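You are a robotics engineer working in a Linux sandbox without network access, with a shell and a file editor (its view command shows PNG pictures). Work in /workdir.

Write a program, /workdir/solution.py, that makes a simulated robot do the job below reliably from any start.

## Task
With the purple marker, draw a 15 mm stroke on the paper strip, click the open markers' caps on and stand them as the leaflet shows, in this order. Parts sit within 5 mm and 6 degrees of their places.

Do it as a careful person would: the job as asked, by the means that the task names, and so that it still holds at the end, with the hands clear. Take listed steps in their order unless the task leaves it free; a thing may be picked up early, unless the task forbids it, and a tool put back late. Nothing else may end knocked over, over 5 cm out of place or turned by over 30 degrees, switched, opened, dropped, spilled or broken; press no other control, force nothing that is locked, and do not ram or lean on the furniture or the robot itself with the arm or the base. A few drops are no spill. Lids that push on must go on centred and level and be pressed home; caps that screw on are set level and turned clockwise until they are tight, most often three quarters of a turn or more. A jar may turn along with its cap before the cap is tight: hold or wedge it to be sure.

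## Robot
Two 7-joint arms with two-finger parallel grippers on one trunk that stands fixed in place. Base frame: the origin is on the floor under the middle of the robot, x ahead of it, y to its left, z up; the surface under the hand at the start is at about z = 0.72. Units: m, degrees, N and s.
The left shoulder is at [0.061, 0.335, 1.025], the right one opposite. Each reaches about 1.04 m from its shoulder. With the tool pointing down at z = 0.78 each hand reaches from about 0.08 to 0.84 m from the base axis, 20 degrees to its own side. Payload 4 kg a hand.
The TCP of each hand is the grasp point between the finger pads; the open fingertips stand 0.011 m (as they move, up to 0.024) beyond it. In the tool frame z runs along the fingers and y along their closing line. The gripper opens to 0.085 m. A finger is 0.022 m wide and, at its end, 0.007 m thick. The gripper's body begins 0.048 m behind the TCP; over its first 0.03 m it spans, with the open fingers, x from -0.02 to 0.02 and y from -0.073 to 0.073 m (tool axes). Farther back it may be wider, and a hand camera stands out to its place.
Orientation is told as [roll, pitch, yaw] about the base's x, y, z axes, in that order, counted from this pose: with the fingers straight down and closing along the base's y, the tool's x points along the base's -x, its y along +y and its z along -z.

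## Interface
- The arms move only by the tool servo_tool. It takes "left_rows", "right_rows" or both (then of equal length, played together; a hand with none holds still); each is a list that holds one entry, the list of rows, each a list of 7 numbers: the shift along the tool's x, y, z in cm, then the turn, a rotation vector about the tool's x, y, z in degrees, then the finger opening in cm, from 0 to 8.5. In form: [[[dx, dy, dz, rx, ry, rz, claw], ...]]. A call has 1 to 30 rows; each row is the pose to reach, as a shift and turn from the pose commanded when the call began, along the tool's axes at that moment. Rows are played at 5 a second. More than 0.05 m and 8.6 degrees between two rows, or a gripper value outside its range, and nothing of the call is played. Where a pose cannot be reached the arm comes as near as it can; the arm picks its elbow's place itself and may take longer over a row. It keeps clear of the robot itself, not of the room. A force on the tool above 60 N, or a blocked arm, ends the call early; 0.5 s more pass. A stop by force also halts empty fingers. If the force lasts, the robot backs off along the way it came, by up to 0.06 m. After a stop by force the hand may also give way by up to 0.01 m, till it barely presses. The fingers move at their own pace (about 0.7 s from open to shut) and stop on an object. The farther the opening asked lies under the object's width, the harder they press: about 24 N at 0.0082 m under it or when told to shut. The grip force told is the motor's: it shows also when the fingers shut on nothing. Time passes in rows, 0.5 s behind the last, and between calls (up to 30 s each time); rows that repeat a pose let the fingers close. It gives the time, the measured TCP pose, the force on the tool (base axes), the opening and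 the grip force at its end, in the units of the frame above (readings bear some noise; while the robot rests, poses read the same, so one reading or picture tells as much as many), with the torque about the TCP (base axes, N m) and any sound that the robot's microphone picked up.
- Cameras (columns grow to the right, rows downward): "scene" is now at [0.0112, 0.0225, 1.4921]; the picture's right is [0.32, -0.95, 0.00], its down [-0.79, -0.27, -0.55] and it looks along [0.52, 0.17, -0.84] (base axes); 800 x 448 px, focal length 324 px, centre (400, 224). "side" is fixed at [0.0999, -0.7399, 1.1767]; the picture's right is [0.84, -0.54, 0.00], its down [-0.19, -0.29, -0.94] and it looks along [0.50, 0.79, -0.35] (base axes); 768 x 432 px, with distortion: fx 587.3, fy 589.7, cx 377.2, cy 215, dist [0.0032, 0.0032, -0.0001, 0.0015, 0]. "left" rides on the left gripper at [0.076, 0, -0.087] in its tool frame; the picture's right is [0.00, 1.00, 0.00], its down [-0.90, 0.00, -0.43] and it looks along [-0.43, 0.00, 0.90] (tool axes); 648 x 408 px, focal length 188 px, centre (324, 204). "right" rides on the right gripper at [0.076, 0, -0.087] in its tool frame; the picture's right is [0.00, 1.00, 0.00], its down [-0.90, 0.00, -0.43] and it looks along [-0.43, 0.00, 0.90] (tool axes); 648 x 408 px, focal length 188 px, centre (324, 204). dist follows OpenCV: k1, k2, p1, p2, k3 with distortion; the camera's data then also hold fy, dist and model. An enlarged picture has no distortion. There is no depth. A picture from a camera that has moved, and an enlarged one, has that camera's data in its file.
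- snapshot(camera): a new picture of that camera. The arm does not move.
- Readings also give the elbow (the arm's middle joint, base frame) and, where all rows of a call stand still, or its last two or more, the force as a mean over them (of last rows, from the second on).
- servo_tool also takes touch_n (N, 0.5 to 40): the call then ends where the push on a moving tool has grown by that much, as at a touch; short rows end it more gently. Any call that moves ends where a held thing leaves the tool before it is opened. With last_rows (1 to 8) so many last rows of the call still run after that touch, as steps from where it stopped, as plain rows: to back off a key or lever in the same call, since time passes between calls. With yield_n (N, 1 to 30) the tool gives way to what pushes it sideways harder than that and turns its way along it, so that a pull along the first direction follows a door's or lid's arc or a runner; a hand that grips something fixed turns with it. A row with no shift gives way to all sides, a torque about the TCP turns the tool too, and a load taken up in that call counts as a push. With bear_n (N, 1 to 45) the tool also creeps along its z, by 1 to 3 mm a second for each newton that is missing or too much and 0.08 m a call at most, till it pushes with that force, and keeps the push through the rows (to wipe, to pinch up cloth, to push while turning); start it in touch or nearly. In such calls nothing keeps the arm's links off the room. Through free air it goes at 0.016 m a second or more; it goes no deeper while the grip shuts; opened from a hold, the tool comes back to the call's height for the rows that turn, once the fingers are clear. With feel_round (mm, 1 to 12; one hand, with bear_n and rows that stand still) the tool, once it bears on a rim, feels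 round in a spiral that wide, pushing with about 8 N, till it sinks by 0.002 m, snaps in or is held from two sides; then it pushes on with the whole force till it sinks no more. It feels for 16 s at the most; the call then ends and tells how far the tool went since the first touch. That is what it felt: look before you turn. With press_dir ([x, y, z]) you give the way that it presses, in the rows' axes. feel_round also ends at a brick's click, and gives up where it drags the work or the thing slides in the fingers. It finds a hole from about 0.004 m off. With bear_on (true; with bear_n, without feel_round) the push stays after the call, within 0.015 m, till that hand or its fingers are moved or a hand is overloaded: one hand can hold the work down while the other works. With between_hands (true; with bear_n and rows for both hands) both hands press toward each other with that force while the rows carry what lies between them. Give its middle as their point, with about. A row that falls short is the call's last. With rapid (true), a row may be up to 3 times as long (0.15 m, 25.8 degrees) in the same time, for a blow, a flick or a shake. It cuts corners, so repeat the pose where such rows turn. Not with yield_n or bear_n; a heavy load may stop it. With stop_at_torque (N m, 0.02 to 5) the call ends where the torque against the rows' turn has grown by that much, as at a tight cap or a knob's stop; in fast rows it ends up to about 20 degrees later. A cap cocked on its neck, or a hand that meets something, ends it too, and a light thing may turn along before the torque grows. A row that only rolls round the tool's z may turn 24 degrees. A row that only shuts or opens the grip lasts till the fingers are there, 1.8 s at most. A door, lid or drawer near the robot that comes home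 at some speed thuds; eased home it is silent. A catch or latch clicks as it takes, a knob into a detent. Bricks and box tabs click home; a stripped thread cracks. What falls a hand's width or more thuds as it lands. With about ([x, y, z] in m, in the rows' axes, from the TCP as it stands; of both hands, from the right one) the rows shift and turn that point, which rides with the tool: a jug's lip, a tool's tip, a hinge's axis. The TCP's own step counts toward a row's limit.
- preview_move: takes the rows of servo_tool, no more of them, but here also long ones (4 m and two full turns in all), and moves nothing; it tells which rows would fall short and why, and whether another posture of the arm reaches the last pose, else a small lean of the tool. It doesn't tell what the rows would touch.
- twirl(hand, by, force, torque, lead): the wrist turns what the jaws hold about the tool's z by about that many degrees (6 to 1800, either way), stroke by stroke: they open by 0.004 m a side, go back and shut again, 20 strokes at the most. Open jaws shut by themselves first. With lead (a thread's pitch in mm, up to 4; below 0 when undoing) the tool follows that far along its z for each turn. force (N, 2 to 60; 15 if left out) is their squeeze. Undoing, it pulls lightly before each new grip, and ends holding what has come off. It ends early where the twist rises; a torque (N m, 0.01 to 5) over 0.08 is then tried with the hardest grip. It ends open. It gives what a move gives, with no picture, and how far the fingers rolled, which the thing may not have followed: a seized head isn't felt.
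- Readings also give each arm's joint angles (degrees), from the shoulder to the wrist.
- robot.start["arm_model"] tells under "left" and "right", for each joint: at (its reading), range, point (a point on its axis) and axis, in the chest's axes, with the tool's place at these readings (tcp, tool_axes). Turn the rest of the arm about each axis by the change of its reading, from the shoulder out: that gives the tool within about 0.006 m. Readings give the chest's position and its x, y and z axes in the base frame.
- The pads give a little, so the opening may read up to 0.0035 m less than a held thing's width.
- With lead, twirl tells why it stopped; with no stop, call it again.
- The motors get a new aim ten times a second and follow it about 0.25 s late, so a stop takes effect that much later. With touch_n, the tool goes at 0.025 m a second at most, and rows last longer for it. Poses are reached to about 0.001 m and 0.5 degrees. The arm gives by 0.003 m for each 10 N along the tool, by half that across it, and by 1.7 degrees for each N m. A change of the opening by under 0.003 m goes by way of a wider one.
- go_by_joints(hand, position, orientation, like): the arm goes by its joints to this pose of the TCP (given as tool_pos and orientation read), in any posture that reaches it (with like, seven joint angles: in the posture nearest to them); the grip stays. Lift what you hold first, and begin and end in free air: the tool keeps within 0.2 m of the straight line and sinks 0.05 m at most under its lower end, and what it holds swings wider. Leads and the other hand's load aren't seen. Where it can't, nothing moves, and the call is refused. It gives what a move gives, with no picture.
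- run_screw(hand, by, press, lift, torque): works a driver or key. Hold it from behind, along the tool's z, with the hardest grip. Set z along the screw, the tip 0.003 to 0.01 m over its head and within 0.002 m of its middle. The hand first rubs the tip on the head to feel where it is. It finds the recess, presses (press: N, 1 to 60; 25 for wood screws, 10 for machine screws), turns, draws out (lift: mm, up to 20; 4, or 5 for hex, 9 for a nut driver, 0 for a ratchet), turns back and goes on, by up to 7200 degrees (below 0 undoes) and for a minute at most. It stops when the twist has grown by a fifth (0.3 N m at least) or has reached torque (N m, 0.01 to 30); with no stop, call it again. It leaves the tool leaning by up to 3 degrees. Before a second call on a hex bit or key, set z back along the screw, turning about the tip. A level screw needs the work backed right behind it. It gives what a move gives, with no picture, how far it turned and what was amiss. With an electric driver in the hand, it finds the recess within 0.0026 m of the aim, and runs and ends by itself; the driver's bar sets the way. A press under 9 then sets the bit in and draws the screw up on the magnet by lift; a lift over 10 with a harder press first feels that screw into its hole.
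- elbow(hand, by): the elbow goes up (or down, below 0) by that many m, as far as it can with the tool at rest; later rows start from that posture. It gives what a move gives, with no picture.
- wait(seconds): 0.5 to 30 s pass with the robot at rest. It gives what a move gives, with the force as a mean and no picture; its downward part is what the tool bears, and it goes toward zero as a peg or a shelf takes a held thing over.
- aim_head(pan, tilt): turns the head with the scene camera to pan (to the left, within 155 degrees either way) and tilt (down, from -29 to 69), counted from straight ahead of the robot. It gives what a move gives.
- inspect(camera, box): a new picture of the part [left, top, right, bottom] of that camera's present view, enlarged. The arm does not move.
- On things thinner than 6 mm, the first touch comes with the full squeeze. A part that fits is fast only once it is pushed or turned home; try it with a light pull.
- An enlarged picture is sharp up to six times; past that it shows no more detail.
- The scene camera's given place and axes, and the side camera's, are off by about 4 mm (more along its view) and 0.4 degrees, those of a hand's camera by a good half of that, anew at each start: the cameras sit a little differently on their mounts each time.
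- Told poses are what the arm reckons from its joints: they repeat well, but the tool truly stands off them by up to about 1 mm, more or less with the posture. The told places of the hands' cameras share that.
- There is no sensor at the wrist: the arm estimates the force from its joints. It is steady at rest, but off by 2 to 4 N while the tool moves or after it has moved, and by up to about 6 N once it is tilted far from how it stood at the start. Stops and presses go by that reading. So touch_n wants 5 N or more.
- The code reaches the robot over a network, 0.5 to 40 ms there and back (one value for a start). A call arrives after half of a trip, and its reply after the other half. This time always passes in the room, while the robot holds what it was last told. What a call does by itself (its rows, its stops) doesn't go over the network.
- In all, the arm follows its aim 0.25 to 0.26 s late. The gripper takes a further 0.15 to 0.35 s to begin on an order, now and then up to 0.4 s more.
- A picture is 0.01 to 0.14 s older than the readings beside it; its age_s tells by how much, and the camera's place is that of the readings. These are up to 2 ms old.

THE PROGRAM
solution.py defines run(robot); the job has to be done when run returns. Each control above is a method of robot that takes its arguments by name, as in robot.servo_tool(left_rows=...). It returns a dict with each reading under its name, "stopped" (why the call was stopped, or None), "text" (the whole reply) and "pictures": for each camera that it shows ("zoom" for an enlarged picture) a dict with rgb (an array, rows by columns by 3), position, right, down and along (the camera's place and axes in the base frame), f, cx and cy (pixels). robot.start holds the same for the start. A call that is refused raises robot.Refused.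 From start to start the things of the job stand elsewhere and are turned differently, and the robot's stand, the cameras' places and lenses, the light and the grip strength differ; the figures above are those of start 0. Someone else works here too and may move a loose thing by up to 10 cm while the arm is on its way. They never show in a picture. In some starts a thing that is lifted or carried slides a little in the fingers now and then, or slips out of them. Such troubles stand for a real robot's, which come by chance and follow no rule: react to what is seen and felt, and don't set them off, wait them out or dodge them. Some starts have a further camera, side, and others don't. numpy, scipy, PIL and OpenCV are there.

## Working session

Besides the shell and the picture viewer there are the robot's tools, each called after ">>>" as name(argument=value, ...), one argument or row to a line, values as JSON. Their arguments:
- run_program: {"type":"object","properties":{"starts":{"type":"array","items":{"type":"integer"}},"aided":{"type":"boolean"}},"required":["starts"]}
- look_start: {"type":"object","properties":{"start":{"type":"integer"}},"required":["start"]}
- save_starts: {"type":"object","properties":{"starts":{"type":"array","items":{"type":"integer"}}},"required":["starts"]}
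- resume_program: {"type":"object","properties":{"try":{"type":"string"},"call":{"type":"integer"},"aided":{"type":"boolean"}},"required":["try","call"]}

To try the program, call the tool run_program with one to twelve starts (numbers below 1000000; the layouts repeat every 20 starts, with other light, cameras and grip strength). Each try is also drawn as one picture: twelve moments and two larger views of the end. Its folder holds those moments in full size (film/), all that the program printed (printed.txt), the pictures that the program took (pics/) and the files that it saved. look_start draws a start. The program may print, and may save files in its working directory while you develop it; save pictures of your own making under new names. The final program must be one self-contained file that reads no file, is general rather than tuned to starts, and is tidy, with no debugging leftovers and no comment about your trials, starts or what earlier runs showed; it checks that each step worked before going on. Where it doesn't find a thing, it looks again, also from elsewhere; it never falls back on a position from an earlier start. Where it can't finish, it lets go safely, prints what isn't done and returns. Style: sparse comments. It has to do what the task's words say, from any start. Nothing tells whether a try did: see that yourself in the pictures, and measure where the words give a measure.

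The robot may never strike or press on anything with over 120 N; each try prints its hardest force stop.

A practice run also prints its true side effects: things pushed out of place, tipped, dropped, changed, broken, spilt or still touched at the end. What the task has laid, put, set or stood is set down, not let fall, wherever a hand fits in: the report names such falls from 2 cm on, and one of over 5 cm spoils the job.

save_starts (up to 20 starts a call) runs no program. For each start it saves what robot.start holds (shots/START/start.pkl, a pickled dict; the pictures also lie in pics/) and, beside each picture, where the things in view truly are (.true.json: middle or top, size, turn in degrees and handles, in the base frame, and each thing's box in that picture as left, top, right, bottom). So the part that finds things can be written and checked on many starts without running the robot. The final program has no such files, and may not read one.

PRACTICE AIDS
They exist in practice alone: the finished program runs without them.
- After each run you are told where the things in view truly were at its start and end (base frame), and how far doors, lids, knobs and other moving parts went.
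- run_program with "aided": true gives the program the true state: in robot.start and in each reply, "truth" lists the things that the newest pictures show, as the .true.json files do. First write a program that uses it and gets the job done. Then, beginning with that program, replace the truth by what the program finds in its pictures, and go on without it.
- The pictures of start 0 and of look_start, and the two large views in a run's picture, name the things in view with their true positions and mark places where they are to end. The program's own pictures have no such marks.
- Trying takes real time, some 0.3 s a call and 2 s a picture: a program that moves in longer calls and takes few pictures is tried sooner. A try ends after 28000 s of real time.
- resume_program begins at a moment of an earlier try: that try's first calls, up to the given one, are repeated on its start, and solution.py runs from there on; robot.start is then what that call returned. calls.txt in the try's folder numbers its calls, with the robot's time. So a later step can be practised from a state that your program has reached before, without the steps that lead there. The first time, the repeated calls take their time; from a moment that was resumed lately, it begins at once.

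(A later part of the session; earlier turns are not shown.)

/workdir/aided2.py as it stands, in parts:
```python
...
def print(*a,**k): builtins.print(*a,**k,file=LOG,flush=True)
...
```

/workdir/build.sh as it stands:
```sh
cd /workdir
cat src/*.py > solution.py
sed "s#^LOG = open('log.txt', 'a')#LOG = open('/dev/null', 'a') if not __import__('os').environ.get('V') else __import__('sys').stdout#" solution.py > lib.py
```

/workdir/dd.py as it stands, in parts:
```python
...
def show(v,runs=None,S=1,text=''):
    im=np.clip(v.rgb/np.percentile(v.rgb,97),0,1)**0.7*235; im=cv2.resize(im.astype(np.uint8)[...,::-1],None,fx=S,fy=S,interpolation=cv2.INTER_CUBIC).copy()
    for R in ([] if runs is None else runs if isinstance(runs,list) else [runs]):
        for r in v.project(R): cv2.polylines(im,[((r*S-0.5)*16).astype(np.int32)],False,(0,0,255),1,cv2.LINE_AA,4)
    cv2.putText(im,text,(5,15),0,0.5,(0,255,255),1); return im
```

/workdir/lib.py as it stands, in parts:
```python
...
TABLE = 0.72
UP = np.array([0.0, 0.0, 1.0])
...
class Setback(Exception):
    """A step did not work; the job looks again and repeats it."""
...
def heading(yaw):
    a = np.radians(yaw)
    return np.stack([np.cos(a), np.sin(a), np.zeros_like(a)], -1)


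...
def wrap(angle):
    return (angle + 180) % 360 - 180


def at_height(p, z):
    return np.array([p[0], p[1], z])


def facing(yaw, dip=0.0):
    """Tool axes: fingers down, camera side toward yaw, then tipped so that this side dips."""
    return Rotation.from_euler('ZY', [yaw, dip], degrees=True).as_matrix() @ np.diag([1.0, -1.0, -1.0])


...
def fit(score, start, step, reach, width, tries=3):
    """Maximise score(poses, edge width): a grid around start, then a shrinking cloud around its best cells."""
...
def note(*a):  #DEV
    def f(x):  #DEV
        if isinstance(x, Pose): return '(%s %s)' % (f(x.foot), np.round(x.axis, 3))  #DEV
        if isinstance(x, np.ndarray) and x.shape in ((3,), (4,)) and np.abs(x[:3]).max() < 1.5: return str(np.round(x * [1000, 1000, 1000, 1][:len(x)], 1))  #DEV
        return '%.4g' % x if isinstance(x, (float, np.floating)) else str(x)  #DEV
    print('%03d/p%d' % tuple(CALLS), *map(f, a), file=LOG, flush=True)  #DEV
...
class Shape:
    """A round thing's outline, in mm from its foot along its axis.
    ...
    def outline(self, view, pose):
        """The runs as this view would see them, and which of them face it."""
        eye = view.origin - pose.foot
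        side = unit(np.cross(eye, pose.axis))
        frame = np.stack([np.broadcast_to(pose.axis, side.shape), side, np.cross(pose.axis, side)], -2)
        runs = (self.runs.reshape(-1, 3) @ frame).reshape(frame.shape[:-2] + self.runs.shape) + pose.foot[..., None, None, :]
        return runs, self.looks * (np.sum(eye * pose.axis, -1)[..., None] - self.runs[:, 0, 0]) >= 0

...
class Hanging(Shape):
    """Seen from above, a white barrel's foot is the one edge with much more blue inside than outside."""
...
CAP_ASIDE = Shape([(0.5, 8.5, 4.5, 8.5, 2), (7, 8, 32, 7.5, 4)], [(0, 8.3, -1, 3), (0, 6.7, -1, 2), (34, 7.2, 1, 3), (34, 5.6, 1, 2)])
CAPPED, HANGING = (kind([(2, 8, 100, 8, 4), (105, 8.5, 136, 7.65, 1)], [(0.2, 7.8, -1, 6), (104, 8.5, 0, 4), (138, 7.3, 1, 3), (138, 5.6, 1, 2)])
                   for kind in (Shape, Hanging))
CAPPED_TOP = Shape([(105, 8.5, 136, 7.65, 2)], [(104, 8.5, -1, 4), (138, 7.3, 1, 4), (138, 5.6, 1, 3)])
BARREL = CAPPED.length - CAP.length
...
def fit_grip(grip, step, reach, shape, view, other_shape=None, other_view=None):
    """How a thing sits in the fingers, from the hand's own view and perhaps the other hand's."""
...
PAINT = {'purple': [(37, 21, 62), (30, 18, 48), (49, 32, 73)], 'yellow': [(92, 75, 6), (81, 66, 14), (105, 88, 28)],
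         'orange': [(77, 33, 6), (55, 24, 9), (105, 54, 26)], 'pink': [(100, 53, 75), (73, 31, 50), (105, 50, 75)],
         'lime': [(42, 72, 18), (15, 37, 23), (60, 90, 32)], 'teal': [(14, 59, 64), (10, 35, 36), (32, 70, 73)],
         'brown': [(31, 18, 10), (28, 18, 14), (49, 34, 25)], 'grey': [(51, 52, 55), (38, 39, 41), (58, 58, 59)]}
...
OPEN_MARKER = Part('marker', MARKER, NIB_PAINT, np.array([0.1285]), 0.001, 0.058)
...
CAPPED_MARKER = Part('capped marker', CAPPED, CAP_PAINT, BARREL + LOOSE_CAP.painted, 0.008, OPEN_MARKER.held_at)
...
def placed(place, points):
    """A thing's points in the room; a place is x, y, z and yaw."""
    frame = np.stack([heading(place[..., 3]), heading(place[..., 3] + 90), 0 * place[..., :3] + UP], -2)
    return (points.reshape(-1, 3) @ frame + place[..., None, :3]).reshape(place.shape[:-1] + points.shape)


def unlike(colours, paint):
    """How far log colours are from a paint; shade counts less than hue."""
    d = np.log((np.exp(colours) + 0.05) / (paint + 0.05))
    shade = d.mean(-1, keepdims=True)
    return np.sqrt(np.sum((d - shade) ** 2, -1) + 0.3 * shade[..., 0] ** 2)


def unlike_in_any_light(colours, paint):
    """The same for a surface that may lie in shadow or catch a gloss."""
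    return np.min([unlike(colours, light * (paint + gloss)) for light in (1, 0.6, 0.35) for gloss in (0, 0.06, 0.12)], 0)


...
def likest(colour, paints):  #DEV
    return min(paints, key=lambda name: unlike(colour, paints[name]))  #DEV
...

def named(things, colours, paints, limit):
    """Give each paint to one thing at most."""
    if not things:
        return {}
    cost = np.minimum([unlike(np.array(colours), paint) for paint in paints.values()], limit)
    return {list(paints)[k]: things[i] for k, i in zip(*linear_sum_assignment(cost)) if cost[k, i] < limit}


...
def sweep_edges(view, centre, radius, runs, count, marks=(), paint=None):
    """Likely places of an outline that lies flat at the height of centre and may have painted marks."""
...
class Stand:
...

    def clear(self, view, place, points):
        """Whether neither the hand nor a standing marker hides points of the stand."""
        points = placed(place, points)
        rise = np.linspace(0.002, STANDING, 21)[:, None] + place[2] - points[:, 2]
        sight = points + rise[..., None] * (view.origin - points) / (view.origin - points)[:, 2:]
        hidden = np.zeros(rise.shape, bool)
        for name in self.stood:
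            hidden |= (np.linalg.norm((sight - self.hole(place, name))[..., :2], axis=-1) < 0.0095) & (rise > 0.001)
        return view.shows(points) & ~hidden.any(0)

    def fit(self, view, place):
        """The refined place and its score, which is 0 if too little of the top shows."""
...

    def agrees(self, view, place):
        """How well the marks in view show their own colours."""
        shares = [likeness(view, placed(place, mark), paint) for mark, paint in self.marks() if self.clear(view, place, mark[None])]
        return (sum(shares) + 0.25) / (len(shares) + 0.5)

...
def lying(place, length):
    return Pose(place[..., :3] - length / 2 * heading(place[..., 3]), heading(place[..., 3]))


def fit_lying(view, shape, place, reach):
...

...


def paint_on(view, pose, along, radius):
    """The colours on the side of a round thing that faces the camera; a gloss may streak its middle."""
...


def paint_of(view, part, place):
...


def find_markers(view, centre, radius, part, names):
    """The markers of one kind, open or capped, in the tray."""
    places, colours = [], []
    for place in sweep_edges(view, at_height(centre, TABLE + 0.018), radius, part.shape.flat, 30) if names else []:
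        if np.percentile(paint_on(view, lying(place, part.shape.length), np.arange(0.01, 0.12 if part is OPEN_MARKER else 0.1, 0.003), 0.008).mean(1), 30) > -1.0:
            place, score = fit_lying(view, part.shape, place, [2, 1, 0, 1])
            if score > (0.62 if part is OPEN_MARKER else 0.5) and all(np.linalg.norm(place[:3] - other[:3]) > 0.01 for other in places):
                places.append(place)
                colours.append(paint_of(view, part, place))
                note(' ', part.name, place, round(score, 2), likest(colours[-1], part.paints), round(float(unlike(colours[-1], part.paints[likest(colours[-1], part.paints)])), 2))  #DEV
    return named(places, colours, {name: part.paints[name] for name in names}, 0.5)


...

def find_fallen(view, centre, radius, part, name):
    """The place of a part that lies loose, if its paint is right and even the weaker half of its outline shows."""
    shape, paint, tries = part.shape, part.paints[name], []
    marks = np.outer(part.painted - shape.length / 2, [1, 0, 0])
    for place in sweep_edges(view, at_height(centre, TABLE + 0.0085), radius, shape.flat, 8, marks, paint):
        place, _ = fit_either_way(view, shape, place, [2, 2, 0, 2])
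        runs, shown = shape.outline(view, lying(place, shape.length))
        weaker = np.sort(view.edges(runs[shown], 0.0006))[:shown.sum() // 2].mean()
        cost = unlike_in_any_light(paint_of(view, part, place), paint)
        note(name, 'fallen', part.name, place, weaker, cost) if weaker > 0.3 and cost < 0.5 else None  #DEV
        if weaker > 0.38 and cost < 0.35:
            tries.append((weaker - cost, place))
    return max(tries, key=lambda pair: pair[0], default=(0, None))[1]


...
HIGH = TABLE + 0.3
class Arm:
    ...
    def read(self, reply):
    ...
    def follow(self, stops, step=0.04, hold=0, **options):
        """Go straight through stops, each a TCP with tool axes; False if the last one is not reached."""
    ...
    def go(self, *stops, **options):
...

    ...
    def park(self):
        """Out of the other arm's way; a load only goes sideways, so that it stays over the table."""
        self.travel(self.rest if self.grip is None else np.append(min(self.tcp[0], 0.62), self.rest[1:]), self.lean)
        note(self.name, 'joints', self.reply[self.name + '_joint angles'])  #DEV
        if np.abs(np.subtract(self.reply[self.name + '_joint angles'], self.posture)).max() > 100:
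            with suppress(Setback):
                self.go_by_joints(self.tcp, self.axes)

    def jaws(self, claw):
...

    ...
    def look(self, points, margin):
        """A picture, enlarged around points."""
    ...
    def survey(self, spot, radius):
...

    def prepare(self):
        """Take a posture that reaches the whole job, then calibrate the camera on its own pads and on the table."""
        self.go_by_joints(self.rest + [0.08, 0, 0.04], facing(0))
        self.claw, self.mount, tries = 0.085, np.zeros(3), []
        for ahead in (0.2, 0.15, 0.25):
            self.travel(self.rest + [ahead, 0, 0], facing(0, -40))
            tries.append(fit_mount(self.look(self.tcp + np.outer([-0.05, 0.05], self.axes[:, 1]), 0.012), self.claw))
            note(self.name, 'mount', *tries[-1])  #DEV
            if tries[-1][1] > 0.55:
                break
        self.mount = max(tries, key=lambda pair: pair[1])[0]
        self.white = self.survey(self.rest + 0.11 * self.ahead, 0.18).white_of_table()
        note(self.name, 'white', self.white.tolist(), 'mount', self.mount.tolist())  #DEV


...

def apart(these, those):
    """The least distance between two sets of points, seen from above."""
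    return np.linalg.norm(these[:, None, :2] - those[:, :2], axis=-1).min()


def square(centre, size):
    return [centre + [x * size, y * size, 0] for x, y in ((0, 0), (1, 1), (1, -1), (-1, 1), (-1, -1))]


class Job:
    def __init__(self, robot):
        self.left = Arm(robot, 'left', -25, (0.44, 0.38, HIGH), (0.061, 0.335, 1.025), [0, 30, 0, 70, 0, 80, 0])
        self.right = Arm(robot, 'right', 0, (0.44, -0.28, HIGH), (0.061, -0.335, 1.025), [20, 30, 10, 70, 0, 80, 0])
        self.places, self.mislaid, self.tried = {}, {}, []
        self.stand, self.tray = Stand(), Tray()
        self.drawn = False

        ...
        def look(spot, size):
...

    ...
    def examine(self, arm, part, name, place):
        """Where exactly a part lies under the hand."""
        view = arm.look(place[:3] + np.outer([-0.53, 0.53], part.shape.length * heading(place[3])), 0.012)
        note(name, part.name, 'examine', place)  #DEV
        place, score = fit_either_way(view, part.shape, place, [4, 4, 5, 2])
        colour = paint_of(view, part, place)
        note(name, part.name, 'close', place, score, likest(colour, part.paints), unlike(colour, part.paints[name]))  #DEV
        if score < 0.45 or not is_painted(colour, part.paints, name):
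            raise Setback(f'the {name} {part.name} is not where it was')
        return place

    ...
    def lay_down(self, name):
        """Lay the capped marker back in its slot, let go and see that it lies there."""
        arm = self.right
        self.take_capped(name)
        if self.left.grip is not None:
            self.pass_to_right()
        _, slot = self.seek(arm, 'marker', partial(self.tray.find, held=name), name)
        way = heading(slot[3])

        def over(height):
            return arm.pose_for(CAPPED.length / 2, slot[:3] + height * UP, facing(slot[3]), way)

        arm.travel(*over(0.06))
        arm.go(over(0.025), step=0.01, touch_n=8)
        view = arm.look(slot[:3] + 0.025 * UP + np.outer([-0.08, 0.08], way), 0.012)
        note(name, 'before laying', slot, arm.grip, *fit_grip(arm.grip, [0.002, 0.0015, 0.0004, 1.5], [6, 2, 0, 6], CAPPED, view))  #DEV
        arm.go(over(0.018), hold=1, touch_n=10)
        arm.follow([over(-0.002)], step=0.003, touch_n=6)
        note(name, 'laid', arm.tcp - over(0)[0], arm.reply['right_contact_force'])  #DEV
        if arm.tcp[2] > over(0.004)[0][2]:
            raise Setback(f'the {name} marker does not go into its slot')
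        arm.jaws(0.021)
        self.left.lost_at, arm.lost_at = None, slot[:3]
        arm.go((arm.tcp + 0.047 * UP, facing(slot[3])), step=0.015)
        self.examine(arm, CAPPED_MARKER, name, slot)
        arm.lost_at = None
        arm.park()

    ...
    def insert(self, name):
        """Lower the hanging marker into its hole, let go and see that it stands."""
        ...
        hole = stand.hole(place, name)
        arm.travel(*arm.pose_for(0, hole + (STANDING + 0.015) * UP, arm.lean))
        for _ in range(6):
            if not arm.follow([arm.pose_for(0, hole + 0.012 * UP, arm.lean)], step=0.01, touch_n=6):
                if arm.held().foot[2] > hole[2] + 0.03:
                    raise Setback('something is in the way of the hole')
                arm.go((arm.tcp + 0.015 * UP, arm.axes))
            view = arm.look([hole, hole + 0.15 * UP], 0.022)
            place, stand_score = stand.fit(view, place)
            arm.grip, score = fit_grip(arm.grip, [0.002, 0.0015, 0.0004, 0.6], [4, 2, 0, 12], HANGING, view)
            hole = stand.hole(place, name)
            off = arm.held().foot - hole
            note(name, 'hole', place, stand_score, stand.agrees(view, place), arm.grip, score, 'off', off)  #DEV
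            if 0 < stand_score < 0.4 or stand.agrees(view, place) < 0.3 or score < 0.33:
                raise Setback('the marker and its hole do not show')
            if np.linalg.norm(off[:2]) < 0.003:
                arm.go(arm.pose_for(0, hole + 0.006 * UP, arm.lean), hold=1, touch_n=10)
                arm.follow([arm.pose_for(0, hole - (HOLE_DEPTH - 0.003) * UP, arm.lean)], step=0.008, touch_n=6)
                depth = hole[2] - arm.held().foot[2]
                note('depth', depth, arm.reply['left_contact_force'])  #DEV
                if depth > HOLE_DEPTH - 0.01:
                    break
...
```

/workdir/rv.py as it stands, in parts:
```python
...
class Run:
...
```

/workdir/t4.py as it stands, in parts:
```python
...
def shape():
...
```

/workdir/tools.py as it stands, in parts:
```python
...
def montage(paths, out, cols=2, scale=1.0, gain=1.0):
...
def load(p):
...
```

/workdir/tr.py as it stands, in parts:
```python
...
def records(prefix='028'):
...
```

```bash
cd /workdir; grep -n "stroke\|touch\|drawn\|tint\|hold" runs/028_start306/log.txt | cut -c1-170; python3 - <<'E'
import pickle,numpy as np,glob
for d in sorted(glob.glob('runs/028_*')):
    T=pickle.load(open(d+'/truth.pkl','rb')); last=None
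    for k,tr in T.items():
        for t in tr or []:
            if t['name']=='paper strip':
                c=np.array(t['own_corners'])
                if last is None or np.abs(c-last).max()>0.005: print(d[-3:],k,t['centre'],c.tolist(),t['lies_open']); last=c
E
grep -h "drawn" runs/028_*/log.txt
python3 - <<'E'
import sys; sys.path.insert(0,'/workdir')
from rv import *
a=Run('028_start306')
montage([show(a(k,'left' if k<12 else 'right'),None,1,str(k)) for k in (10,11,12,13)]+[show(a(87),None,1,'87'),show(a(92),None,1,'92')],'tmp/a.png',2,0.9)
E
```

```text
36:037/p11 stroke [742. -58. 721.] -100 hold None 29 0
40:044/p12 touch [-1.   0.2  1.2] [-1.2, -0.7, -0.6] [0.5, -2.0, -1.7]
41:046/p13 tint [-0.001, 0.006, 0.066, 0.143] [[68.0, 9.0]]
42:046/p13 drawn 0.0006 0.01545
301 0 [0.725, -0.128, 0.724] [[0.576, -0.082, 0.722], [0.578, -0.175, 0.739], [0.869, -0.168, 0.747], [0.872, -0.077, 0.727]] 1.0
301 12 [0.725, -0.127, 0.726] [[0.576, -0.083, 0.722], [0.58, -0.18, 0.723], [0.868, -0.169, 0.745], [0.873, -0.077, 0.725]] 1.0
301 14 [0.725, -0.127, 0.727] [[0.576, -0.083, 0.721], [0.58, -0.18, 0.724], [0.869, -0.171, 0.738], [0.871, -0.077, 0.725]] 1.0
301 15 [0.724, -0.127, 0.727] [[0.576, -0.083, 0.722], [0.578, -0.177, 0.735], [0.869, -0.171, 0.737], [0.87, -0.076, 0.726]] 0.99
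303 0 [0.676, 0.023, 0.726] [[0.526, 0.066, 0.723], [0.529, -0.026, 0.744], [0.826, -0.02, 0.734], [0.822, 0.075, 0.72]] 1.0
306 0 [0.675, -0.078, 0.728] [[0.526, -0.034, 0.724], [0.536, -0.114, 0.769], [0.824, -0.12, 0.742], [0.821, -0.026, 0.724]] 0.96
306 13 [0.674, -0.08, 0.728] [[0.529, -0.035, 0.747], [0.542, -0.124, 0.774], [0.822, -0.126, 0.731], [0.821, -0.031, 0.722]] 0.97
306 108 [0.671, -0.083, 0.732] [[0.531, -0.04, 0.76], [0.553, -0.128, 0.784], [0.815, -0.129, 0.746], [0.816, -0.035, 0.726]] 0.91
306 124 [0.665, -0.08, 0.731] [[0.52, -0.066, 0.762], [0.562, -0.144, 0.783], [0.813, -0.103, 0.745], [0.801, -0.011, 0.725]] 0.92
306 132 [0.663, -0.077, 0.731] [[0.518, -0.079, 0.763], [0.568, -0.151, 0.782], [0.812, -0.087, 0.737], [0.791, 0.005, 0.724]] 0.92
306 148 [0.656, -0.08, 0.73] [[0.506, -0.073, 0.755], [0.553, -0.143, 0.787], [0.805, -0.098, 0.738], [0.788, -0.005, 0.721]] 0.92
308 0 [0.575, -0.077, 0.724] [[0.426, -0.032, 0.722], [0.427, -0.126, 0.735], [0.724, -0.122, 0.732], [0.723, -0.027, 0.721]] 1.0
312 0 [0.675, 0.072, 0.726] [[0.527, 0.121, 0.72], [0.526, 0.029, 0.742], [0.823, 0.025, 0.737], [0.824, 0.119, 0.72]] 1.0
314 0 [0.675, 0.023, 0.724] [[0.526, 0.069, 0.72], [0.527, -0.024, 0.738], [0.824, -0.022, 0.733], [0.823, 0.073, 0.72]] 1.0
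317 0 [0.675, -0.028, 0.724] [[0.525, 0.017, 0.722], [0.527, -0.076, 0.735], [0.824, -0.073, 0.733], [0.822, 0.022, 0.72]] 1.0
319 0 [0.725, -0.077, 0.724] [[0.576, -0.032, 0.72], [0.577, -0.124, 0.738], [0.874, -0.122, 0.733], [0.873, -0.027, 0.72]] 1.0
319 13 [0.725, -0.08, 0.724] [[0.577, -0.032, 0.72], [0.577, -0.125, 0.738], [0.874, -0.128, 0.733], [0.874, -0.033, 0.72]] 1.0
047/p13 drawn 0.0006 0.008448
051/p14 drawn 0.001 0.019
045/p13 drawn 0.0006 0.01795
046/p13 drawn 0.0006 0.01545
047/p13 drawn 0.0006 0.0162
048/p13 drawn 0.0006 0.0167
048/p13 drawn 0.0006 0.01658
047/p13 drawn 0.0006 0.01573
047/p13 drawn 0.0006 0.01546
```

View /workdir/tmp/a.png

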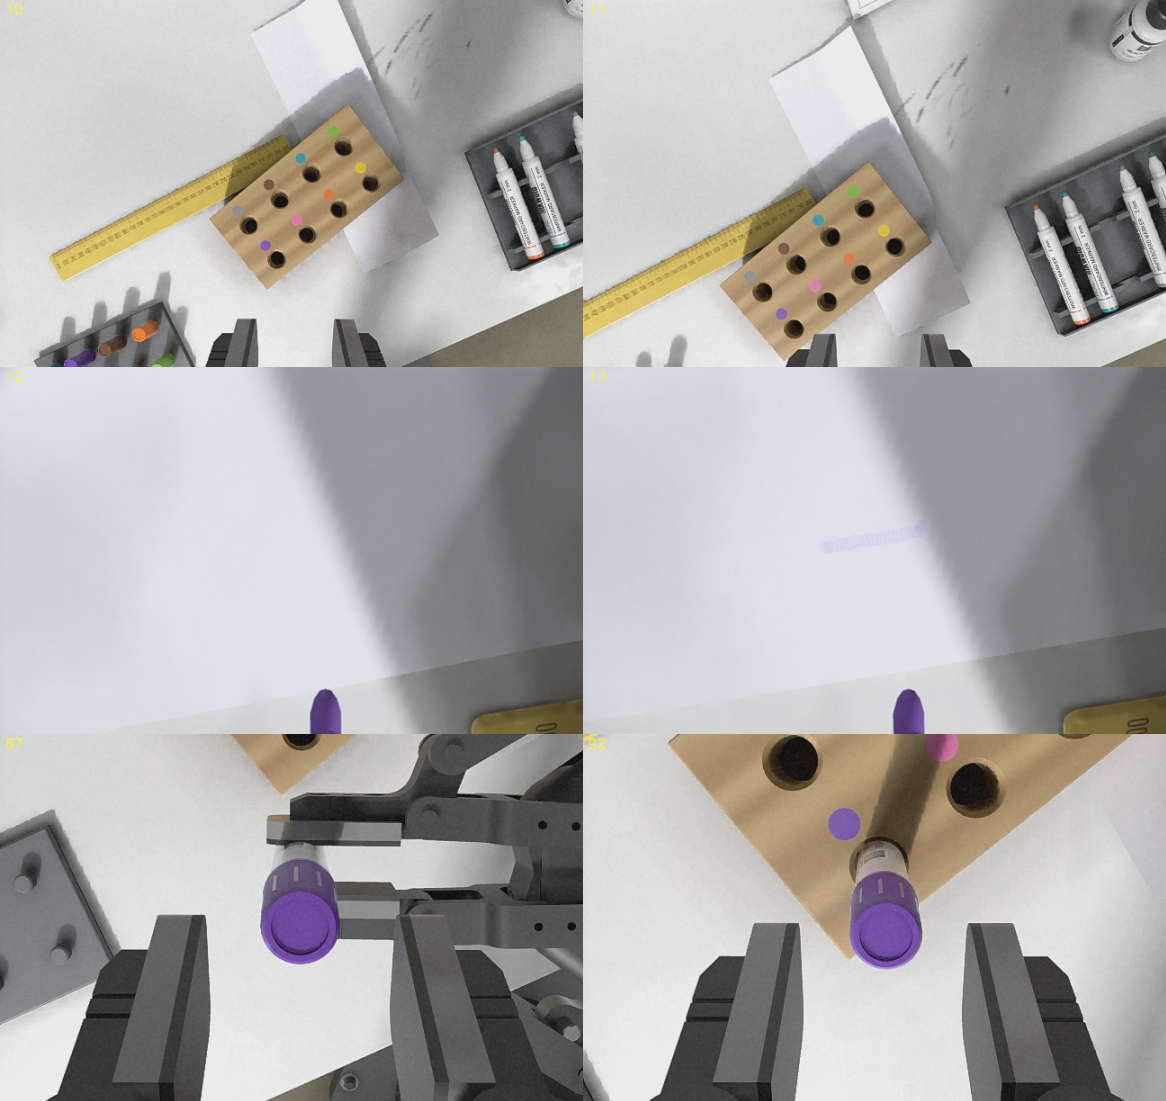

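```bash
cd /workdir; cat > ed.py <<'E'
def sub(path, old, new):
    path='src/'+path+'.py'; s=open(path).read(); assert s.count(old)==1, (path, s.count(old), old); open(path,'w').write(s.replace(old,new))
def between(path, a, b, new):
    path='src/'+path+'.py'; s=open(path).read(); i=s.index(a); j=s.index(b,i) if b else len(s); open(path,'w').write(s[:i]+new+s[j:])
E
python3 - <<'E'
from ed import *
between('c_shapes','CAPPED, HANGING = ','CAPPED_TOP =','''CAPPED = Shape([(3, 8, 100, 8, 5), (106, 8.5, 136, 7.65, 2)], [(4.5, 8, 0, 3), (104, 8.5, 0, 6), (138, 7.3, 1, 1)])
HANGING = Hanging([(2, 8, 100, 8, 4), (105, 8.5, 136, 7.65, 1)], [(0.2, 7.8, -1, 6), (104, 8.5, 0, 4), (138, 7.3, 1, 3), (138, 5.6, 1, 2)])
''')
between('d_find','def find_markers','def find_fallen','''def wears_cap(view, pose):
    """Whether a marker turns much darker beyond its barrel, in one colour at least."""
    barrel, beyond = (np.median(paint_on(view, pose, BARREL + way * np.array([0.004, 0.007, 0.01]), 0.005), 0) for way in (-1, 1))
    return (barrel - beyond).max() > 0.48


def find_markers(view, centre, radius, part, names):
    """The markers of one kind, open or capped, in the tray."""
    places, colours, length = [], [], part.shape.length
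    for place in sweep_edges(view, at_height(centre, TABLE + 0.018), radius, part.shape.flat, 30) if names else []:
        if np.percentile(paint_on(view, lying(place, length), np.arange(0.01, 0.1, 0.003), 0.008).mean(1), 30) > -1.0:
            place, score = fit_lying(view, part.shape, place, [2, 1, 0, 1])
            if (score > 0.62 and wears_cap(view, lying(place, length)) == (part is CAPPED_MARKER)
                    and all(np.linalg.norm(place[:3] - other[:3]) > 0.01 for other in places)):
                places.append(place)
                colours.append(paint_of(view, part, place))
                note(' ', part.name, place, round(score, 2), likest(colours[-1], part.paints), round(float(unlike(colours[-1], part.paints[likest(colours[-1], part.paints)])), 2))  #DEV
    return named(places, colours, {name: part.paints[name] for name in names}, 0.5)


class Tray:
    """The tray: where each marker last lay in it, and which markers are still open."""

    def __init__(self):
        self.slots, self.open = {}, list(PAINT)

    def markers(self, view, centre, radius, held=None):
        capped = [name for name in PAINT if name not in (held, *self.open)]
        return {**find_markers(view, centre, radius, OPEN_MARKER, self.open), **find_markers(view, centre, radius, CAPPED_MARKER, capped)}

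    def find(self, view, centre, radius):
        seen = self.markers(view, centre, radius)
        self.slots.update(seen)
        return seen

    def find_slot(self, view, centre, radius, held):
        """The markers in view and the slot of the held one, which has moved as most of them have."""
        seen = self.markers(view, centre, radius, held)
        pairs = [(self.slots[name], place) for name, place in seen.items() if name in self.slots]
        if held in self.slots and pairs:
            before, now = np.swapaxes(pairs, 0, 1)
            turn = np.array([0, 0, 0, np.median(wrap(now[:, 3] - before[:, 3]))])
            votes = now[:, :3] + placed(turn, self.slots[held][:3] - before[:, :3])
            most = max((votes[np.linalg.norm((votes - vote)[:, :2], axis=1) < 0.004] for vote in votes), key=len)
            note('slot', len(votes), len(most), turn[3], np.median(most, 0) - self.slots[held][:3])  #DEV
            if len(most) >= 3:
                seen[held] = np.append(np.median(most, 0)[:2], self.slots[held][2:] + turn[2:])
        return seen


def fit_either_way(view, part, name, place, reach):
    tries = [fit_lying(view, part.shape, place + [0, 0, 0, turn], reach) for turn in (0, 180)]
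    return max(tries, key=lambda pair: pair[1] - max(unlike_in_any_light(paint_of(view, part, pair[0]), part.paints[name]), 0.25))


''')
sub('d_find','fit_either_way(view, shape, place, [2, 2, 0, 2])','fit_either_way(view, part, name, place, [2, 2, 0, 2])')
sub('g_job','fit_either_way(view, part.shape, place, [4, 4, 5, 2])','fit_either_way(view, part, name, place, [4, 4, 5, 2])')
sub('d_find','''    def clear(self, view, place, points):
        """Whether neither the hand nor a standing marker hides points of the stand."""''','''    def clear(self, view, place, points, hanging=()):
        """Whether neither the hand nor a marker in or over its hole hides points of the stand."""''')
sub('d_find','''        for name in self.stood:
            hidden''','''        for name in (*self.stood, *hanging):
            hidden''')
sub('d_find','def agrees(self, view, place):','def agrees(self, view, place, *hanging):')
sub('d_find','self.clear(view, place, mark[None])]','self.clear(view, place, mark[None], hanging)]')
sub('g_job','''            place, stand_score = stand.fit(view, place)
''','''            note('WIDE', place, *stand.fit(arm.look(hole, 0.1), place))  #DEV
            place, stand_score = stand.fit(view, place)
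            if stand_score == 0:
                place, stand_score = stand.fit(arm.look(hole, 0.1), place)
''')
sub('g_job',"stand_score, stand.agrees(view, place), arm.grip","stand_score, stand.agrees(view, place, name), arm.grip")
sub('g_job',"or stand.agrees(view, place) < 0.3","or stand.agrees(view, place, name) < 0.3")
sub('g_job',"partial(self.tray.find, held=name)","partial(self.tray.find_slot, held=name)")
between('g_job','''        arm.go(over(0.025), step=0.01, touch_n=8)''','''        arm.jaws(0.021)
        self.left.lost_at''','''        for _ in range(3):
            arm.go(over(0.02), step=0.01, hold=1, touch_n=10)
            if arm.follow([over(-0.007)], step=0.003, touch_n=6):
                raise Setback('the tray is not where it was')
            note(name, 'laid', arm.tcp - over(0)[0], arm.reply['right_contact_force'])  #DEV
            if arm.tcp[2] < over(0.003)[0][2]:
                break
            arm.go(over(0.03), step=0.01)
            view = arm.look(slot[:3] + 0.03 * UP + np.outer([-0.08, 0.08], way), 0.012)
            arm.grip, _ = fit_grip(arm.grip, [0.002, 0.0015, 0.0004, 1.5], [6, 2, 0, 8], CAPPED, view)
            note(name, 'regrip', arm.grip, _)  #DEV
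        else:
            raise Setback(f'the {name} marker does not go into its slot')
''')
# park further out, restore the posture sooner
sub('g_job',"(0.44, 0.38, HIGH)","(0.52, 0.38, HIGH)"); sub('g_job',"(0.44, -0.28, HIGH)","(0.52, -0.28, HIGH)")
sub('f_arm',"np.append(min(self.tcp[0], 0.62), self.rest[1:])","np.append(np.clip(self.tcp[0], self.rest[0], 0.62), self.rest[1:])")
sub('f_arm',"self.posture)).max() > 100:","self.posture)).max() > (60 if self.grip is None else 100):")
sub('f_arm',"self.rest + [0.08, 0, 0.04], facing(0)","self.rest + 0.04 * UP, facing(0)")
sub('f_arm',"for ahead in (0.2, 0.15, 0.25):","for ahead in (0.12, 0.07, 0.17):")
sub('f_arm',"self.survey(self.rest + 0.11 * self.ahead, 0.18)","self.survey(self.rest + 0.03 * self.ahead, 0.18)")
E
sh build.sh; cat > t44.py <<'E'
from tr import *
import sys
S,C=records(); half=int(sys.argv[1])
import lib
steps=[[],[]]; bad=[]; n=0; errs=[]
last={}
for i,s in enumerate(S):
    if int(s['tag'])%2!=half: continue
    v=s['run'](s['k'],'right'); tray=last.setdefault(s['tag'],Tray()); tray.open=s['open']
    tr={n:t.copy() for n,t in s['truth'].items() if n!=s['held']}
    for m,t in tr.items():
        if m not in s['open']: t[:3]+=0.003*heading(t[3])
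    seen=tray.find_slot(v,s['centre'],s['radius'],s['held']) if s['held'] else tray.find(v,s['centre'],s['radius'])
    wrong=[m for m,p in seen.items() if m!=s['held'] and (m not in tr or np.linalg.norm((p-tr[m])[:2])>0.005 or abs(wrap(p[3]-tr[m][3]))>5)]
    missing=[m for m in tr if m not in seen]
    if s['held']:
        if s['held'] in seen: errs.append([*(seen[s['held']]-tray.slots[s['held']])*[1000,1000,1000,1],len(seen)-1])
        else: print('NO SLOT',s['tag'],s['k'])
    if wrong or (missing and not s['held']): print(s['tag'],s['k'],round(s['radius'],2),s['held'],'wrong',wrong,'missing',missing)
    if s['radius']<0.2:
      for m,p in seen.items():
        if m!=s['held'] and m not in wrong:
            pose=lying(p,0.132 if m in s['open'] else 0.138)
            a,b=(np.median(paint_on(v,pose,BARREL+w*np.array([0.004,0.007,0.01]),0.005),0) for w in (-1,1)); steps[m not in s['open']].append((a-b).max())
print('steps',[np.percentile(x,[0,1,50,99,100]).round(2).tolist() for x in steps]); e=np.array(errs); print('slot',e.mean(0).round(2).tolist(),e.std(0).round(2).tolist(),e.min(0).round(2).tolist(),e.max(0).round(2).tolist())
E
(python3 t44.py 0 > tmp/o0.txt 2>&1 & python3 t44.py 1 > tmp/o1.txt 2>&1; wait); cat tmp/o0.txt tmp/o1.txt | cut -c1-170
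```

```text
306 117 0.14 None wrong ['pink'] missing []
306 125 0.14 None wrong ['pink'] missing []
306 133 0.14 None wrong ['pink'] missing []
306 141 0.14 None wrong ['pink'] missing []
308 6 0.26 None wrong [] missing ['grey']
308 89 0.14 None wrong [] missing ['grey']
308 141 0.14 None wrong ['yellow', 'pink'] missing []
312 6 0.26 None wrong [] missing ['yellow', 'orange']
312 53 0.14 None wrong [] missing ['yellow']
312 62 0.14 None wrong [] missing ['yellow']
312 89 0.14 None wrong [] missing ['yellow']
312 100 0.14 None wrong [] missing ['yellow']
312 107 0.14 None wrong [] missing ['yellow']
312 115 0.14 None wrong [] missing ['yellow']
314 6 0.26 None wrong [] missing ['yellow']
314 137 0.14 None wrong ['pink'] missing []
steps [[-0.05, -0.03, 0.11, 0.22, 0.32], [0.68, 0.71, 1.84, 2.9, 3.03]]
slot [0.19, -0.43, 0.0, -0.02, 5.09] [0.58, 0.77, 0.0, 0.07, 0.51] [-1.1, -3.21, 0.0, -0.16, 4.0] [1.42, 0.82, 0.0, 0.1, 6.0]
301 6 0.26 None wrong ['lime', 'brown'] missing ['yellow', 'orange', 'teal']
301 7 0.14 None wrong [] missing ['pink']
301 48 0.14 None wrong [] missing ['purple', 'orange', 'lime', 'teal', 'grey']
301 51 0.14 None wrong [] missing ['purple', 'orange', 'lime', 'teal', 'grey']
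301 54 0.14 None wrong [] missing ['purple', 'orange', 'lime', 'teal', 'grey']
301 57 0.14 None wrong [] missing ['purple', 'orange', 'lime', 'teal', 'grey']
301 60 0.14 None wrong [] missing ['purple', 'orange', 'lime', 'teal', 'grey']
301 63 0.14 None wrong [] missing ['purple', 'orange', 'lime', 'teal', 'grey']
301 105 0.14 None wrong [] missing ['grey']
301 106 0.14 None wrong [] missing ['purple', 'orange', 'lime', 'teal', 'grey']
301 109 0.14 None wrong [] missing ['purple', 'orange', 'lime', 'teal', 'grey']
301 112 0.14 None wrong [] missing ['purple', 'orange', 'lime', 'teal', 'grey']
301 115 0.14 None wrong [] missing ['purple', 'orange', 'lime', 'teal', 'grey']
301 118 0.14 None wrong [] missing ['purple', 'orange', 'lime', 'teal', 'grey']
301 121 0.14 None wrong [] missing ['purple', 'orange', 'lime', 'teal', 'grey']
303 6 0.26 None wrong [] missing ['yellow']
303 33 0.14 None wrong [] missing ['yellow']
303 42 0.14 None wrong [] missing ['yellow']
303 51 0.14 None wrong [] missing ['yellow']
303 60 0.14 None wrong [] missing ['yellow']
303 119 0.14 None wrong ['pink'] missing []
303 127 0.14 None wrong ['pink'] missing []
303 135 0.14 None wrong ['pink'] missing []
317 51 0.14 None wrong [] missing ['pink']
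317 62 0.14 None wrong [] missing ['pink']
317 119 0.14 None wrong ['pink'] missing []
317 127 0.14 None wrong ['pink'] missing []
317 136 0.14 None wrong ['pink'] missing []
319 6 0.26 None wrong [] missing ['yellow', 'orange']
319 69 0.14 None wrong [] missing ['pink']
319 80 0.14 None wrong [] missing ['pink']
319 87 0.14 None wrong [] missing ['pink']
319 120 0.14 None wrong ['pink', 'grey'] missing []
319 128 0.14 None wrong ['pink'] missing []
319 136 0.14 None wrong ['pink'] missing []
steps [[-0.02, 0.01, 0.12, 0.24, 0.26], [0.7, 0.73, 1.93, 2.67, 2.75]]
slot [-0.09, -0.21, 0.0, 0.01, 5.03] [0.49, 0.47, 0.0, 0.06, 0.54] [-1.96, -0.86, 0.0, -0.19, 4.0] [0.84, 1.14, 0.0, 0.13, 6.0]
```

```bash
cd /workdir; cat > t45.py <<'E'
from tr import *
S,C=records(); ims=[]
for tag,k in [('306',117),('308',141),('312',100),('308',89),('319',87),('319',120)]:
    s=[s for s in S if s['tag']==tag and s['k']==k][0]; v=s['run'](k,'right'); print(tag,k,(s['centre']*1000).round())
    tray=Tray(); tray.open=s['open']; seen=tray.find(v,s['centre'],s['radius'])
    ims.append(show(v,[CAPPED.outline(v,lying(p,0.138))[0] for p in seen.values()],1,f'{tag} {k}'))
montage(ims,'tmp/a.png',2,1)
E
V=1 python3 t45.py | cut -c8-100
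```

```text
 [ 529. -325.  738.]
   capped marker [ 526.  -340.4  738.7   -0.2] 0.78 lime 0.05
   capped marker [ 525.9 -248.3  739.1   -0.2] 0.78 teal 0.17
   capped marker [ 525.5 -400.8  738.6   -0.2] 0.76 brown 0.19
   capped marker [ 524.1 -309.4  738.    -0.1] 0.75 grey 0.05
   capped marker [ 496.3 -400.7  737.9 -180.4] 0.66 grey 0.26
   capped marker [ 496.5 -247.8  738.3 -180.6] 0.66 grey 0.3
 [ 442. -284.  737.]
   capped marker [ 451.7 -334.2  736.9   -1.2] 0.71 yellow 0.22
   capped marker [ 444.6 -362.7  739.9    0.2] 0.8 brown 0.06
   capped marker [ 444.2 -209.   738.4   -0.3] 0.77 teal 0.07
   capped marker [ 443.5 -269.7  739.    -0.3] 0.74 grey 0.07
   capped marker [ 414.8 -208.8  738.2 -180.4] 0.65 grey 0.27
 [ 549. -119.  738.]
   marker [ 547.8 -104.1  738.7    0.4] 0.77 grey 0.09
   capped marker [ 549.3 -198.1  740.1   -0. ] 0.74 brown 0.18
   capped marker [548.  -43.3 740.1   0.3] 0.73 teal 0.21
   capped marker [ 548.1 -166.8  743.5    0.3] 0.73 orange 0.48
   capped marker [ 548.8 -136.1  740.     0.1] 0.72 lime 0.22
   capped marker [549.3 -74.9 739.9   0.3] 0.72 purple 0.2
   capped marker [548.2 -12.2 739.4  -0.2] 0.72 orange 0.38
   capped marker [ 548.8 -229.2  739.3    0.1] 0.69 pink 0.22
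[ 442. -284.  738.]
   capped marker [ 442.1 -331.9  738.6   -0.2] 0.79 yellow 0.13
   capped marker [ 442.8 -210.   739.9   -0.3] 0.8 teal 0.07
   capped marker [ 442.6 -301.4  740.1   -0. ] 0.79 lime 0.02
   capped marker [ 443.3 -364.2  738.8   -0.2] 0.81 brown 0.16
   capped marker [ 442.9 -239.4  739.4   -0.2] 0.8 purple 0.03
   capped marker [ 443.8 -177.8  739.8   -0.1] 0.78 orange 0.36
   capped marker [ 443.4 -394.8  738.4   -0.3] 0.74 pink 0.2
[ 636. -292.  739.]
   capped marker [ 637.3 -337.4  740.9    1.7] 0.78 yellow 0.22
   capped marker [ 633.1 -215.1  739.6    1.7] 0.79 teal 0.09
   capped marker [ 636.7 -308.4  739.2    1.7] 0.78 lime 0.03
   capped marker [ 638.4 -369.7  738.7    1.8] 0.78 brown 0.13
   capped marker [ 634.9 -246.5  739.4    1.6] 0.79 purple 0.03
   capped marker [ 632.5 -183.8  739.1    1.7] 0.76 orange 0.4
   capped marker [ 635.3 -277.3  738.5    1.8] 0.77 grey 0.05
 [ 637. -292.  738.]
   capped marker [ 636.9 -308.   739.1    1.7] 0.76 lime 0.14
   capped marker [ 633.2 -215.   739.3    1.6] 0.76 teal 0.06
   capped marker [ 638.5 -369.2  738.7    2. ] 0.76 brown 0.18
   capped marker [ 635.3 -277.2  738.6    1.8] 0.74 grey 0.13
   capped marker [ 607.3 -309.1  738.2 -178.2] 0.63 grey 0.22
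   capped marker [ 608.9 -370.2  738.7 -178.4] 0.65 grey 0.26
   capped marker [ 603.7 -215.6  738.4 -178.4] 0.65 grey 0.12
```

View /workdir/tmp/a.png

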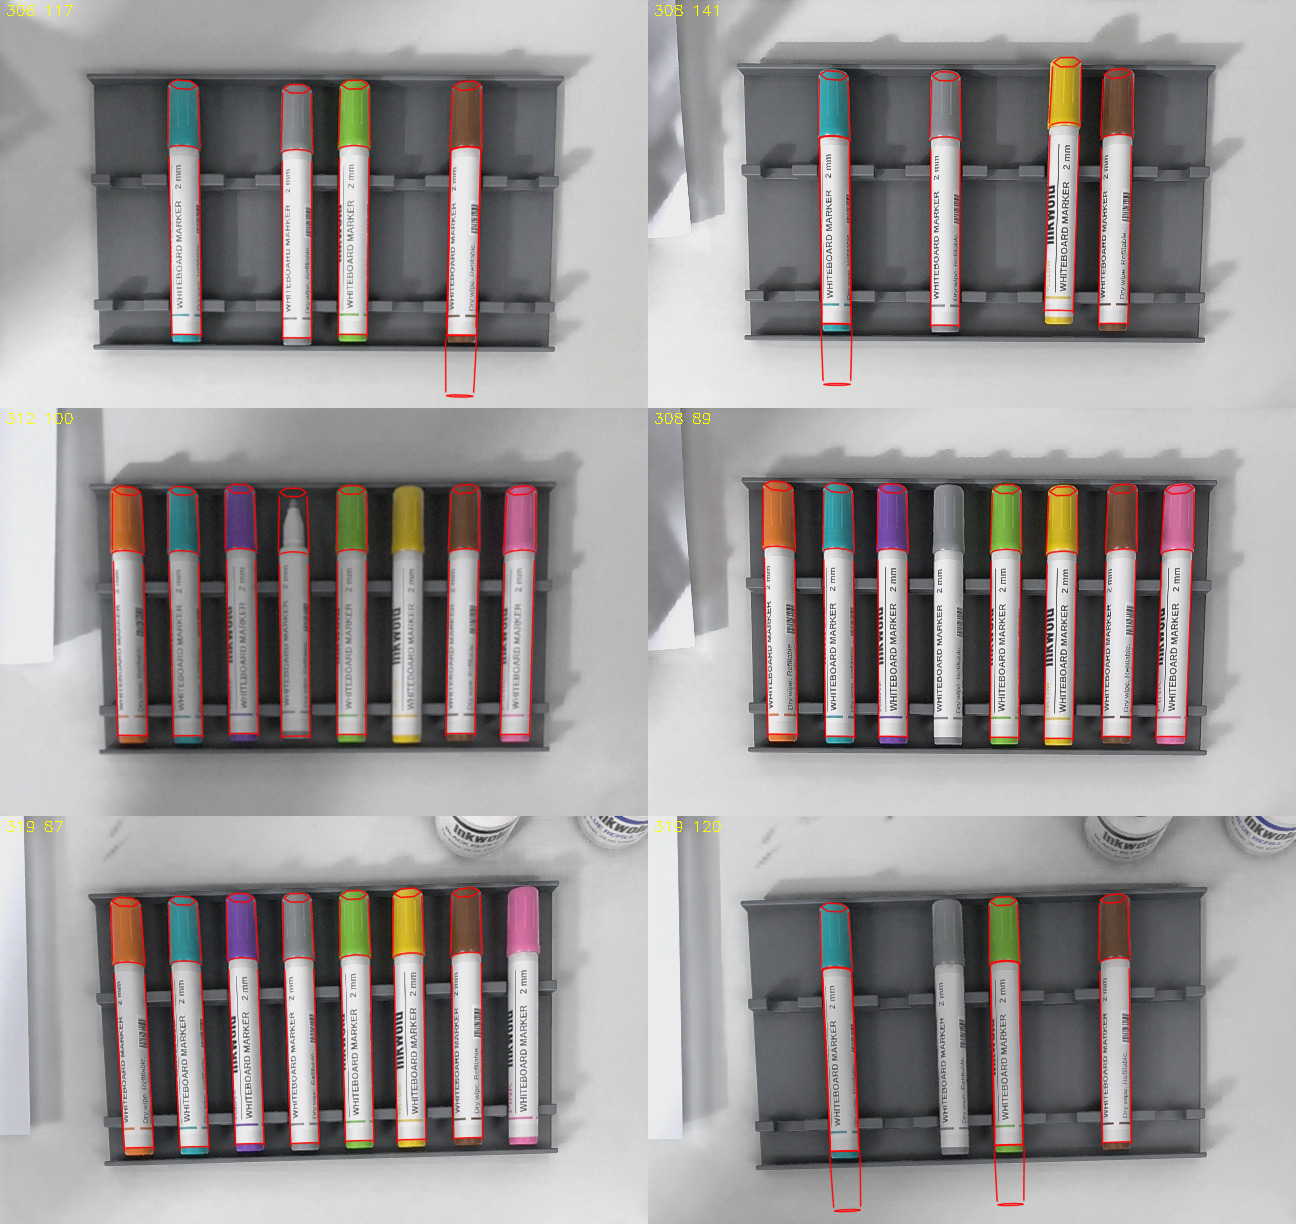

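```bash
cd /workdir; python3 - <<'E'
from ed import *
between('d_find','def find_markers','    def find(self, view, centre, radius):\n        seen','''def find_markers(view, centre, radius, part, names):
    """The markers of one kind, open or capped, in the tray."""
    length, tries, places = part.shape.length, [], []
    for rough in sweep_edges(view, at_height(centre, TABLE + 0.018), radius, part.shape.flat, 30) if names else []:
        for place in (rough, rough + [0, 0, 0, 180]):
            if np.percentile(paint_on(view, lying(place, length), np.arange(0.01, 0.1, 0.003), 0.008).mean(1), 30) > -1.0:
                tries.append(fit_lying(view, part.shape, place, [2, 1, 0, 1]))
    for place, score in sorted(tries, key=lambda pair: -pair[1]):
        pose = lying(place, length)
        if score > 0.62 and wears_cap(view, pose) == (part is CAPPED_MARKER):
            if apart(pose.foot + np.outer(np.linspace(0, length, 20), pose.axis), np.reshape(places, (-1, 4))) > 0.01:
                places.append(place)
                note(' ', part.name, place, round(score, 2), likest(paint_of(view, part, place), part.paints))  #DEV
    return named(places, [paint_of(view, part, place) for place in places], {name: part.paints[name] for name in names}, 0.5)


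class Tray:
    """The tray: where each marker last lay in it, and which markers are still open."""

    def __init__(self):
        self.slots, self.open = {}, list(PAINT)

    def markers(self, view, centre, radius, held=None):
        capped = [name for name in PAINT if name not in (held, *self.open)]
        return {**find_markers(view, centre, radius, OPEN_MARKER, self.open), **find_markers(view, centre, radius, CAPPED_MARKER, capped)}

''')
between('g_job','def apart','def square','')
sub('a_core','def facing(','''def apart(these, those):
    """The least distance between two sets of points, seen from above."""
    return np.linalg.norm(these[:, None, :2] - those[:, :2], axis=-1).min(initial=np.inf)


def facing(''')
sub('d_find',"np.minimum([unlike(np.array(colours), paint) for paint in paints.values()], limit)","np.minimum([MEASURE(np.array(colours), paint) for paint in paints.values()], limit)")
sub('d_find',"def named(","MEASURE = unlike  #DEV\ndef named(")
E
sh build.sh; cat > t46.py <<'E'
from tr import *
import sys,lib
S,C=records(); half=int(sys.argv[1]); out=[]
_named=lib.named
for i,s in enumerate(S):
    if i%2!=half or (s['tag']=='301' and s['centre'][1]<-0.4): continue
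    v=s['run'](s['k'],'right'); tray=Tray(); tray.open=s['open']; got=[]
    lib.named=lambda *a:(got.append(a),{})[1]
    t0=time.time(); tray.markers(v,s['centre'],s['radius'],s['held']); out.append((i,got,time.time()-t0))
pickle.dump(out,open(f'tmp/nm{half}.pkl','wb'))
E
(python3 t46.py 0 & python3 t46.py 1; wait) 2>&1 | tail; cat > t47.py <<'E'
from tr import *
import lib
S,C=records(); O=sorted(sum((pickle.load(open(f'tmp/nm{h}.pkl','rb')) for h in (0,1)),[]),key=lambda o:o[0]); print('time',np.mean([o[2] for o in O]),len(O))
for nm,M in (('plain',unlike),('any',unlike_in_any_light),('mean',lambda c,p:(unlike(c,p)+unlike_in_any_light(c,p))/2)):
    lib.MEASURE=M; print(nm); costs=[[],[]]
    for i,got,_ in O:
        s=S[i]; tr={n:t.copy() for n,t in s['truth'].items() if n!=s['held']}
        for m,t in tr.items():
            if m not in s['open']: t[:3]+=0.003*heading(t[3])
        seen={}
        for j,a in enumerate(got):
            r=named(*a); seen.update(r)
            if s['radius']<0.2: costs[j]+=[float(M(a[1][[id(p) for p in a[0]].index(id(r[m]))],a[2][m])) for m in r]
        wrong=[m for m,p in seen.items() if (m not in tr or np.linalg.norm((p-tr[m])[:2])>0.007 or abs(wrap(p[3]-tr[m][3]))>7)]
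        missing=[m for m in tr if m not in seen]
        if wrong or (missing and not s['held']): print('  ',s['tag'],s['k'],round(s['radius'],2),s['held'],'wrong',wrong,'missing',missing)
    print('  costs',[np.percentile(c,[50,90,99,100]).round(2).tolist() for c in costs])
E
python3 t47.py | cut -c1-150
```

```text
time 1.2095662316246212 213
plain
   301 6 0.26 None wrong ['lime', 'brown'] missing ['yellow', 'orange', 'teal']
   301 7 0.14 None wrong [] missing ['pink']
   301 105 0.14 None wrong [] missing ['grey']
   303 6 0.26 None wrong [] missing ['yellow']
   303 33 0.14 None wrong [] missing ['yellow']
   303 42 0.14 None wrong [] missing ['yellow']
   303 51 0.14 None wrong [] missing ['yellow']
   303 60 0.14 None wrong [] missing ['yellow']
   308 6 0.26 None wrong [] missing ['grey']
   308 89 0.14 None wrong [] missing ['grey']
   312 6 0.26 None wrong [] missing ['yellow', 'orange']
   312 53 0.14 None wrong [] missing ['yellow']
   312 62 0.14 None wrong [] missing ['yellow']
   312 89 0.14 None wrong [] missing ['yellow']
   312 100 0.14 None wrong [] missing ['yellow']
   312 107 0.14 None wrong [] missing ['yellow']
   312 115 0.14 None wrong [] missing ['yellow']
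   314 6 0.26 None wrong [] missing ['yellow']
   317 51 0.14 None wrong [] missing ['pink']
   317 62 0.14 None wrong [] missing ['pink']
   319 6 0.26 None wrong [] missing ['yellow', 'orange']
   319 69 0.14 None wrong [] missing ['pink']
   319 80 0.14 None wrong [] missing ['pink']
   319 87 0.14 None wrong [] missing ['pink']
  costs [[0.14, 0.24, 0.27, 0.28], [0.16, 0.35, 0.47, 0.5]]
any
   301 7 0.14 None wrong [] missing ['pink']
   301 105 0.14 None wrong [] missing ['grey']
   308 6 0.26 None wrong [] missing ['grey']
   308 89 0.14 None wrong [] missing ['grey']
   317 51 0.14 None wrong [] missing ['pink']
   317 62 0.14 None wrong [] missing ['pink']
   319 69 0.14 None wrong [] missing ['pink']
   319 80 0.14 None wrong [] missing ['pink']
   319 87 0.14 None wrong [] missing ['pink']
  costs [[0.07, 0.18, 0.21, 0.24], [0.08, 0.16, 0.21, 0.22]]
mean
   301 6 0.26 None wrong [] missing ['yellow']
   301 7 0.14 None wrong [] missing ['pink']
   301 105 0.14 None wrong [] missing ['grey']
   308 6 0.26 None wrong [] missing ['grey']
   308 89 0.14 None wrong [] missing ['grey']
   317 51 0.14 None wrong [] missing ['pink']
   317 62 0.14 None wrong [] missing ['pink']
   319 69 0.14 None wrong [] missing ['pink']
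   319 80 0.14 None wrong [] missing ['pink']
   319 87 0.14 None wrong [] missing ['pink']
  costs [[0.1, 0.2, 0.24, 0.26], [0.13, 0.24, 0.33, 0.41]]
```

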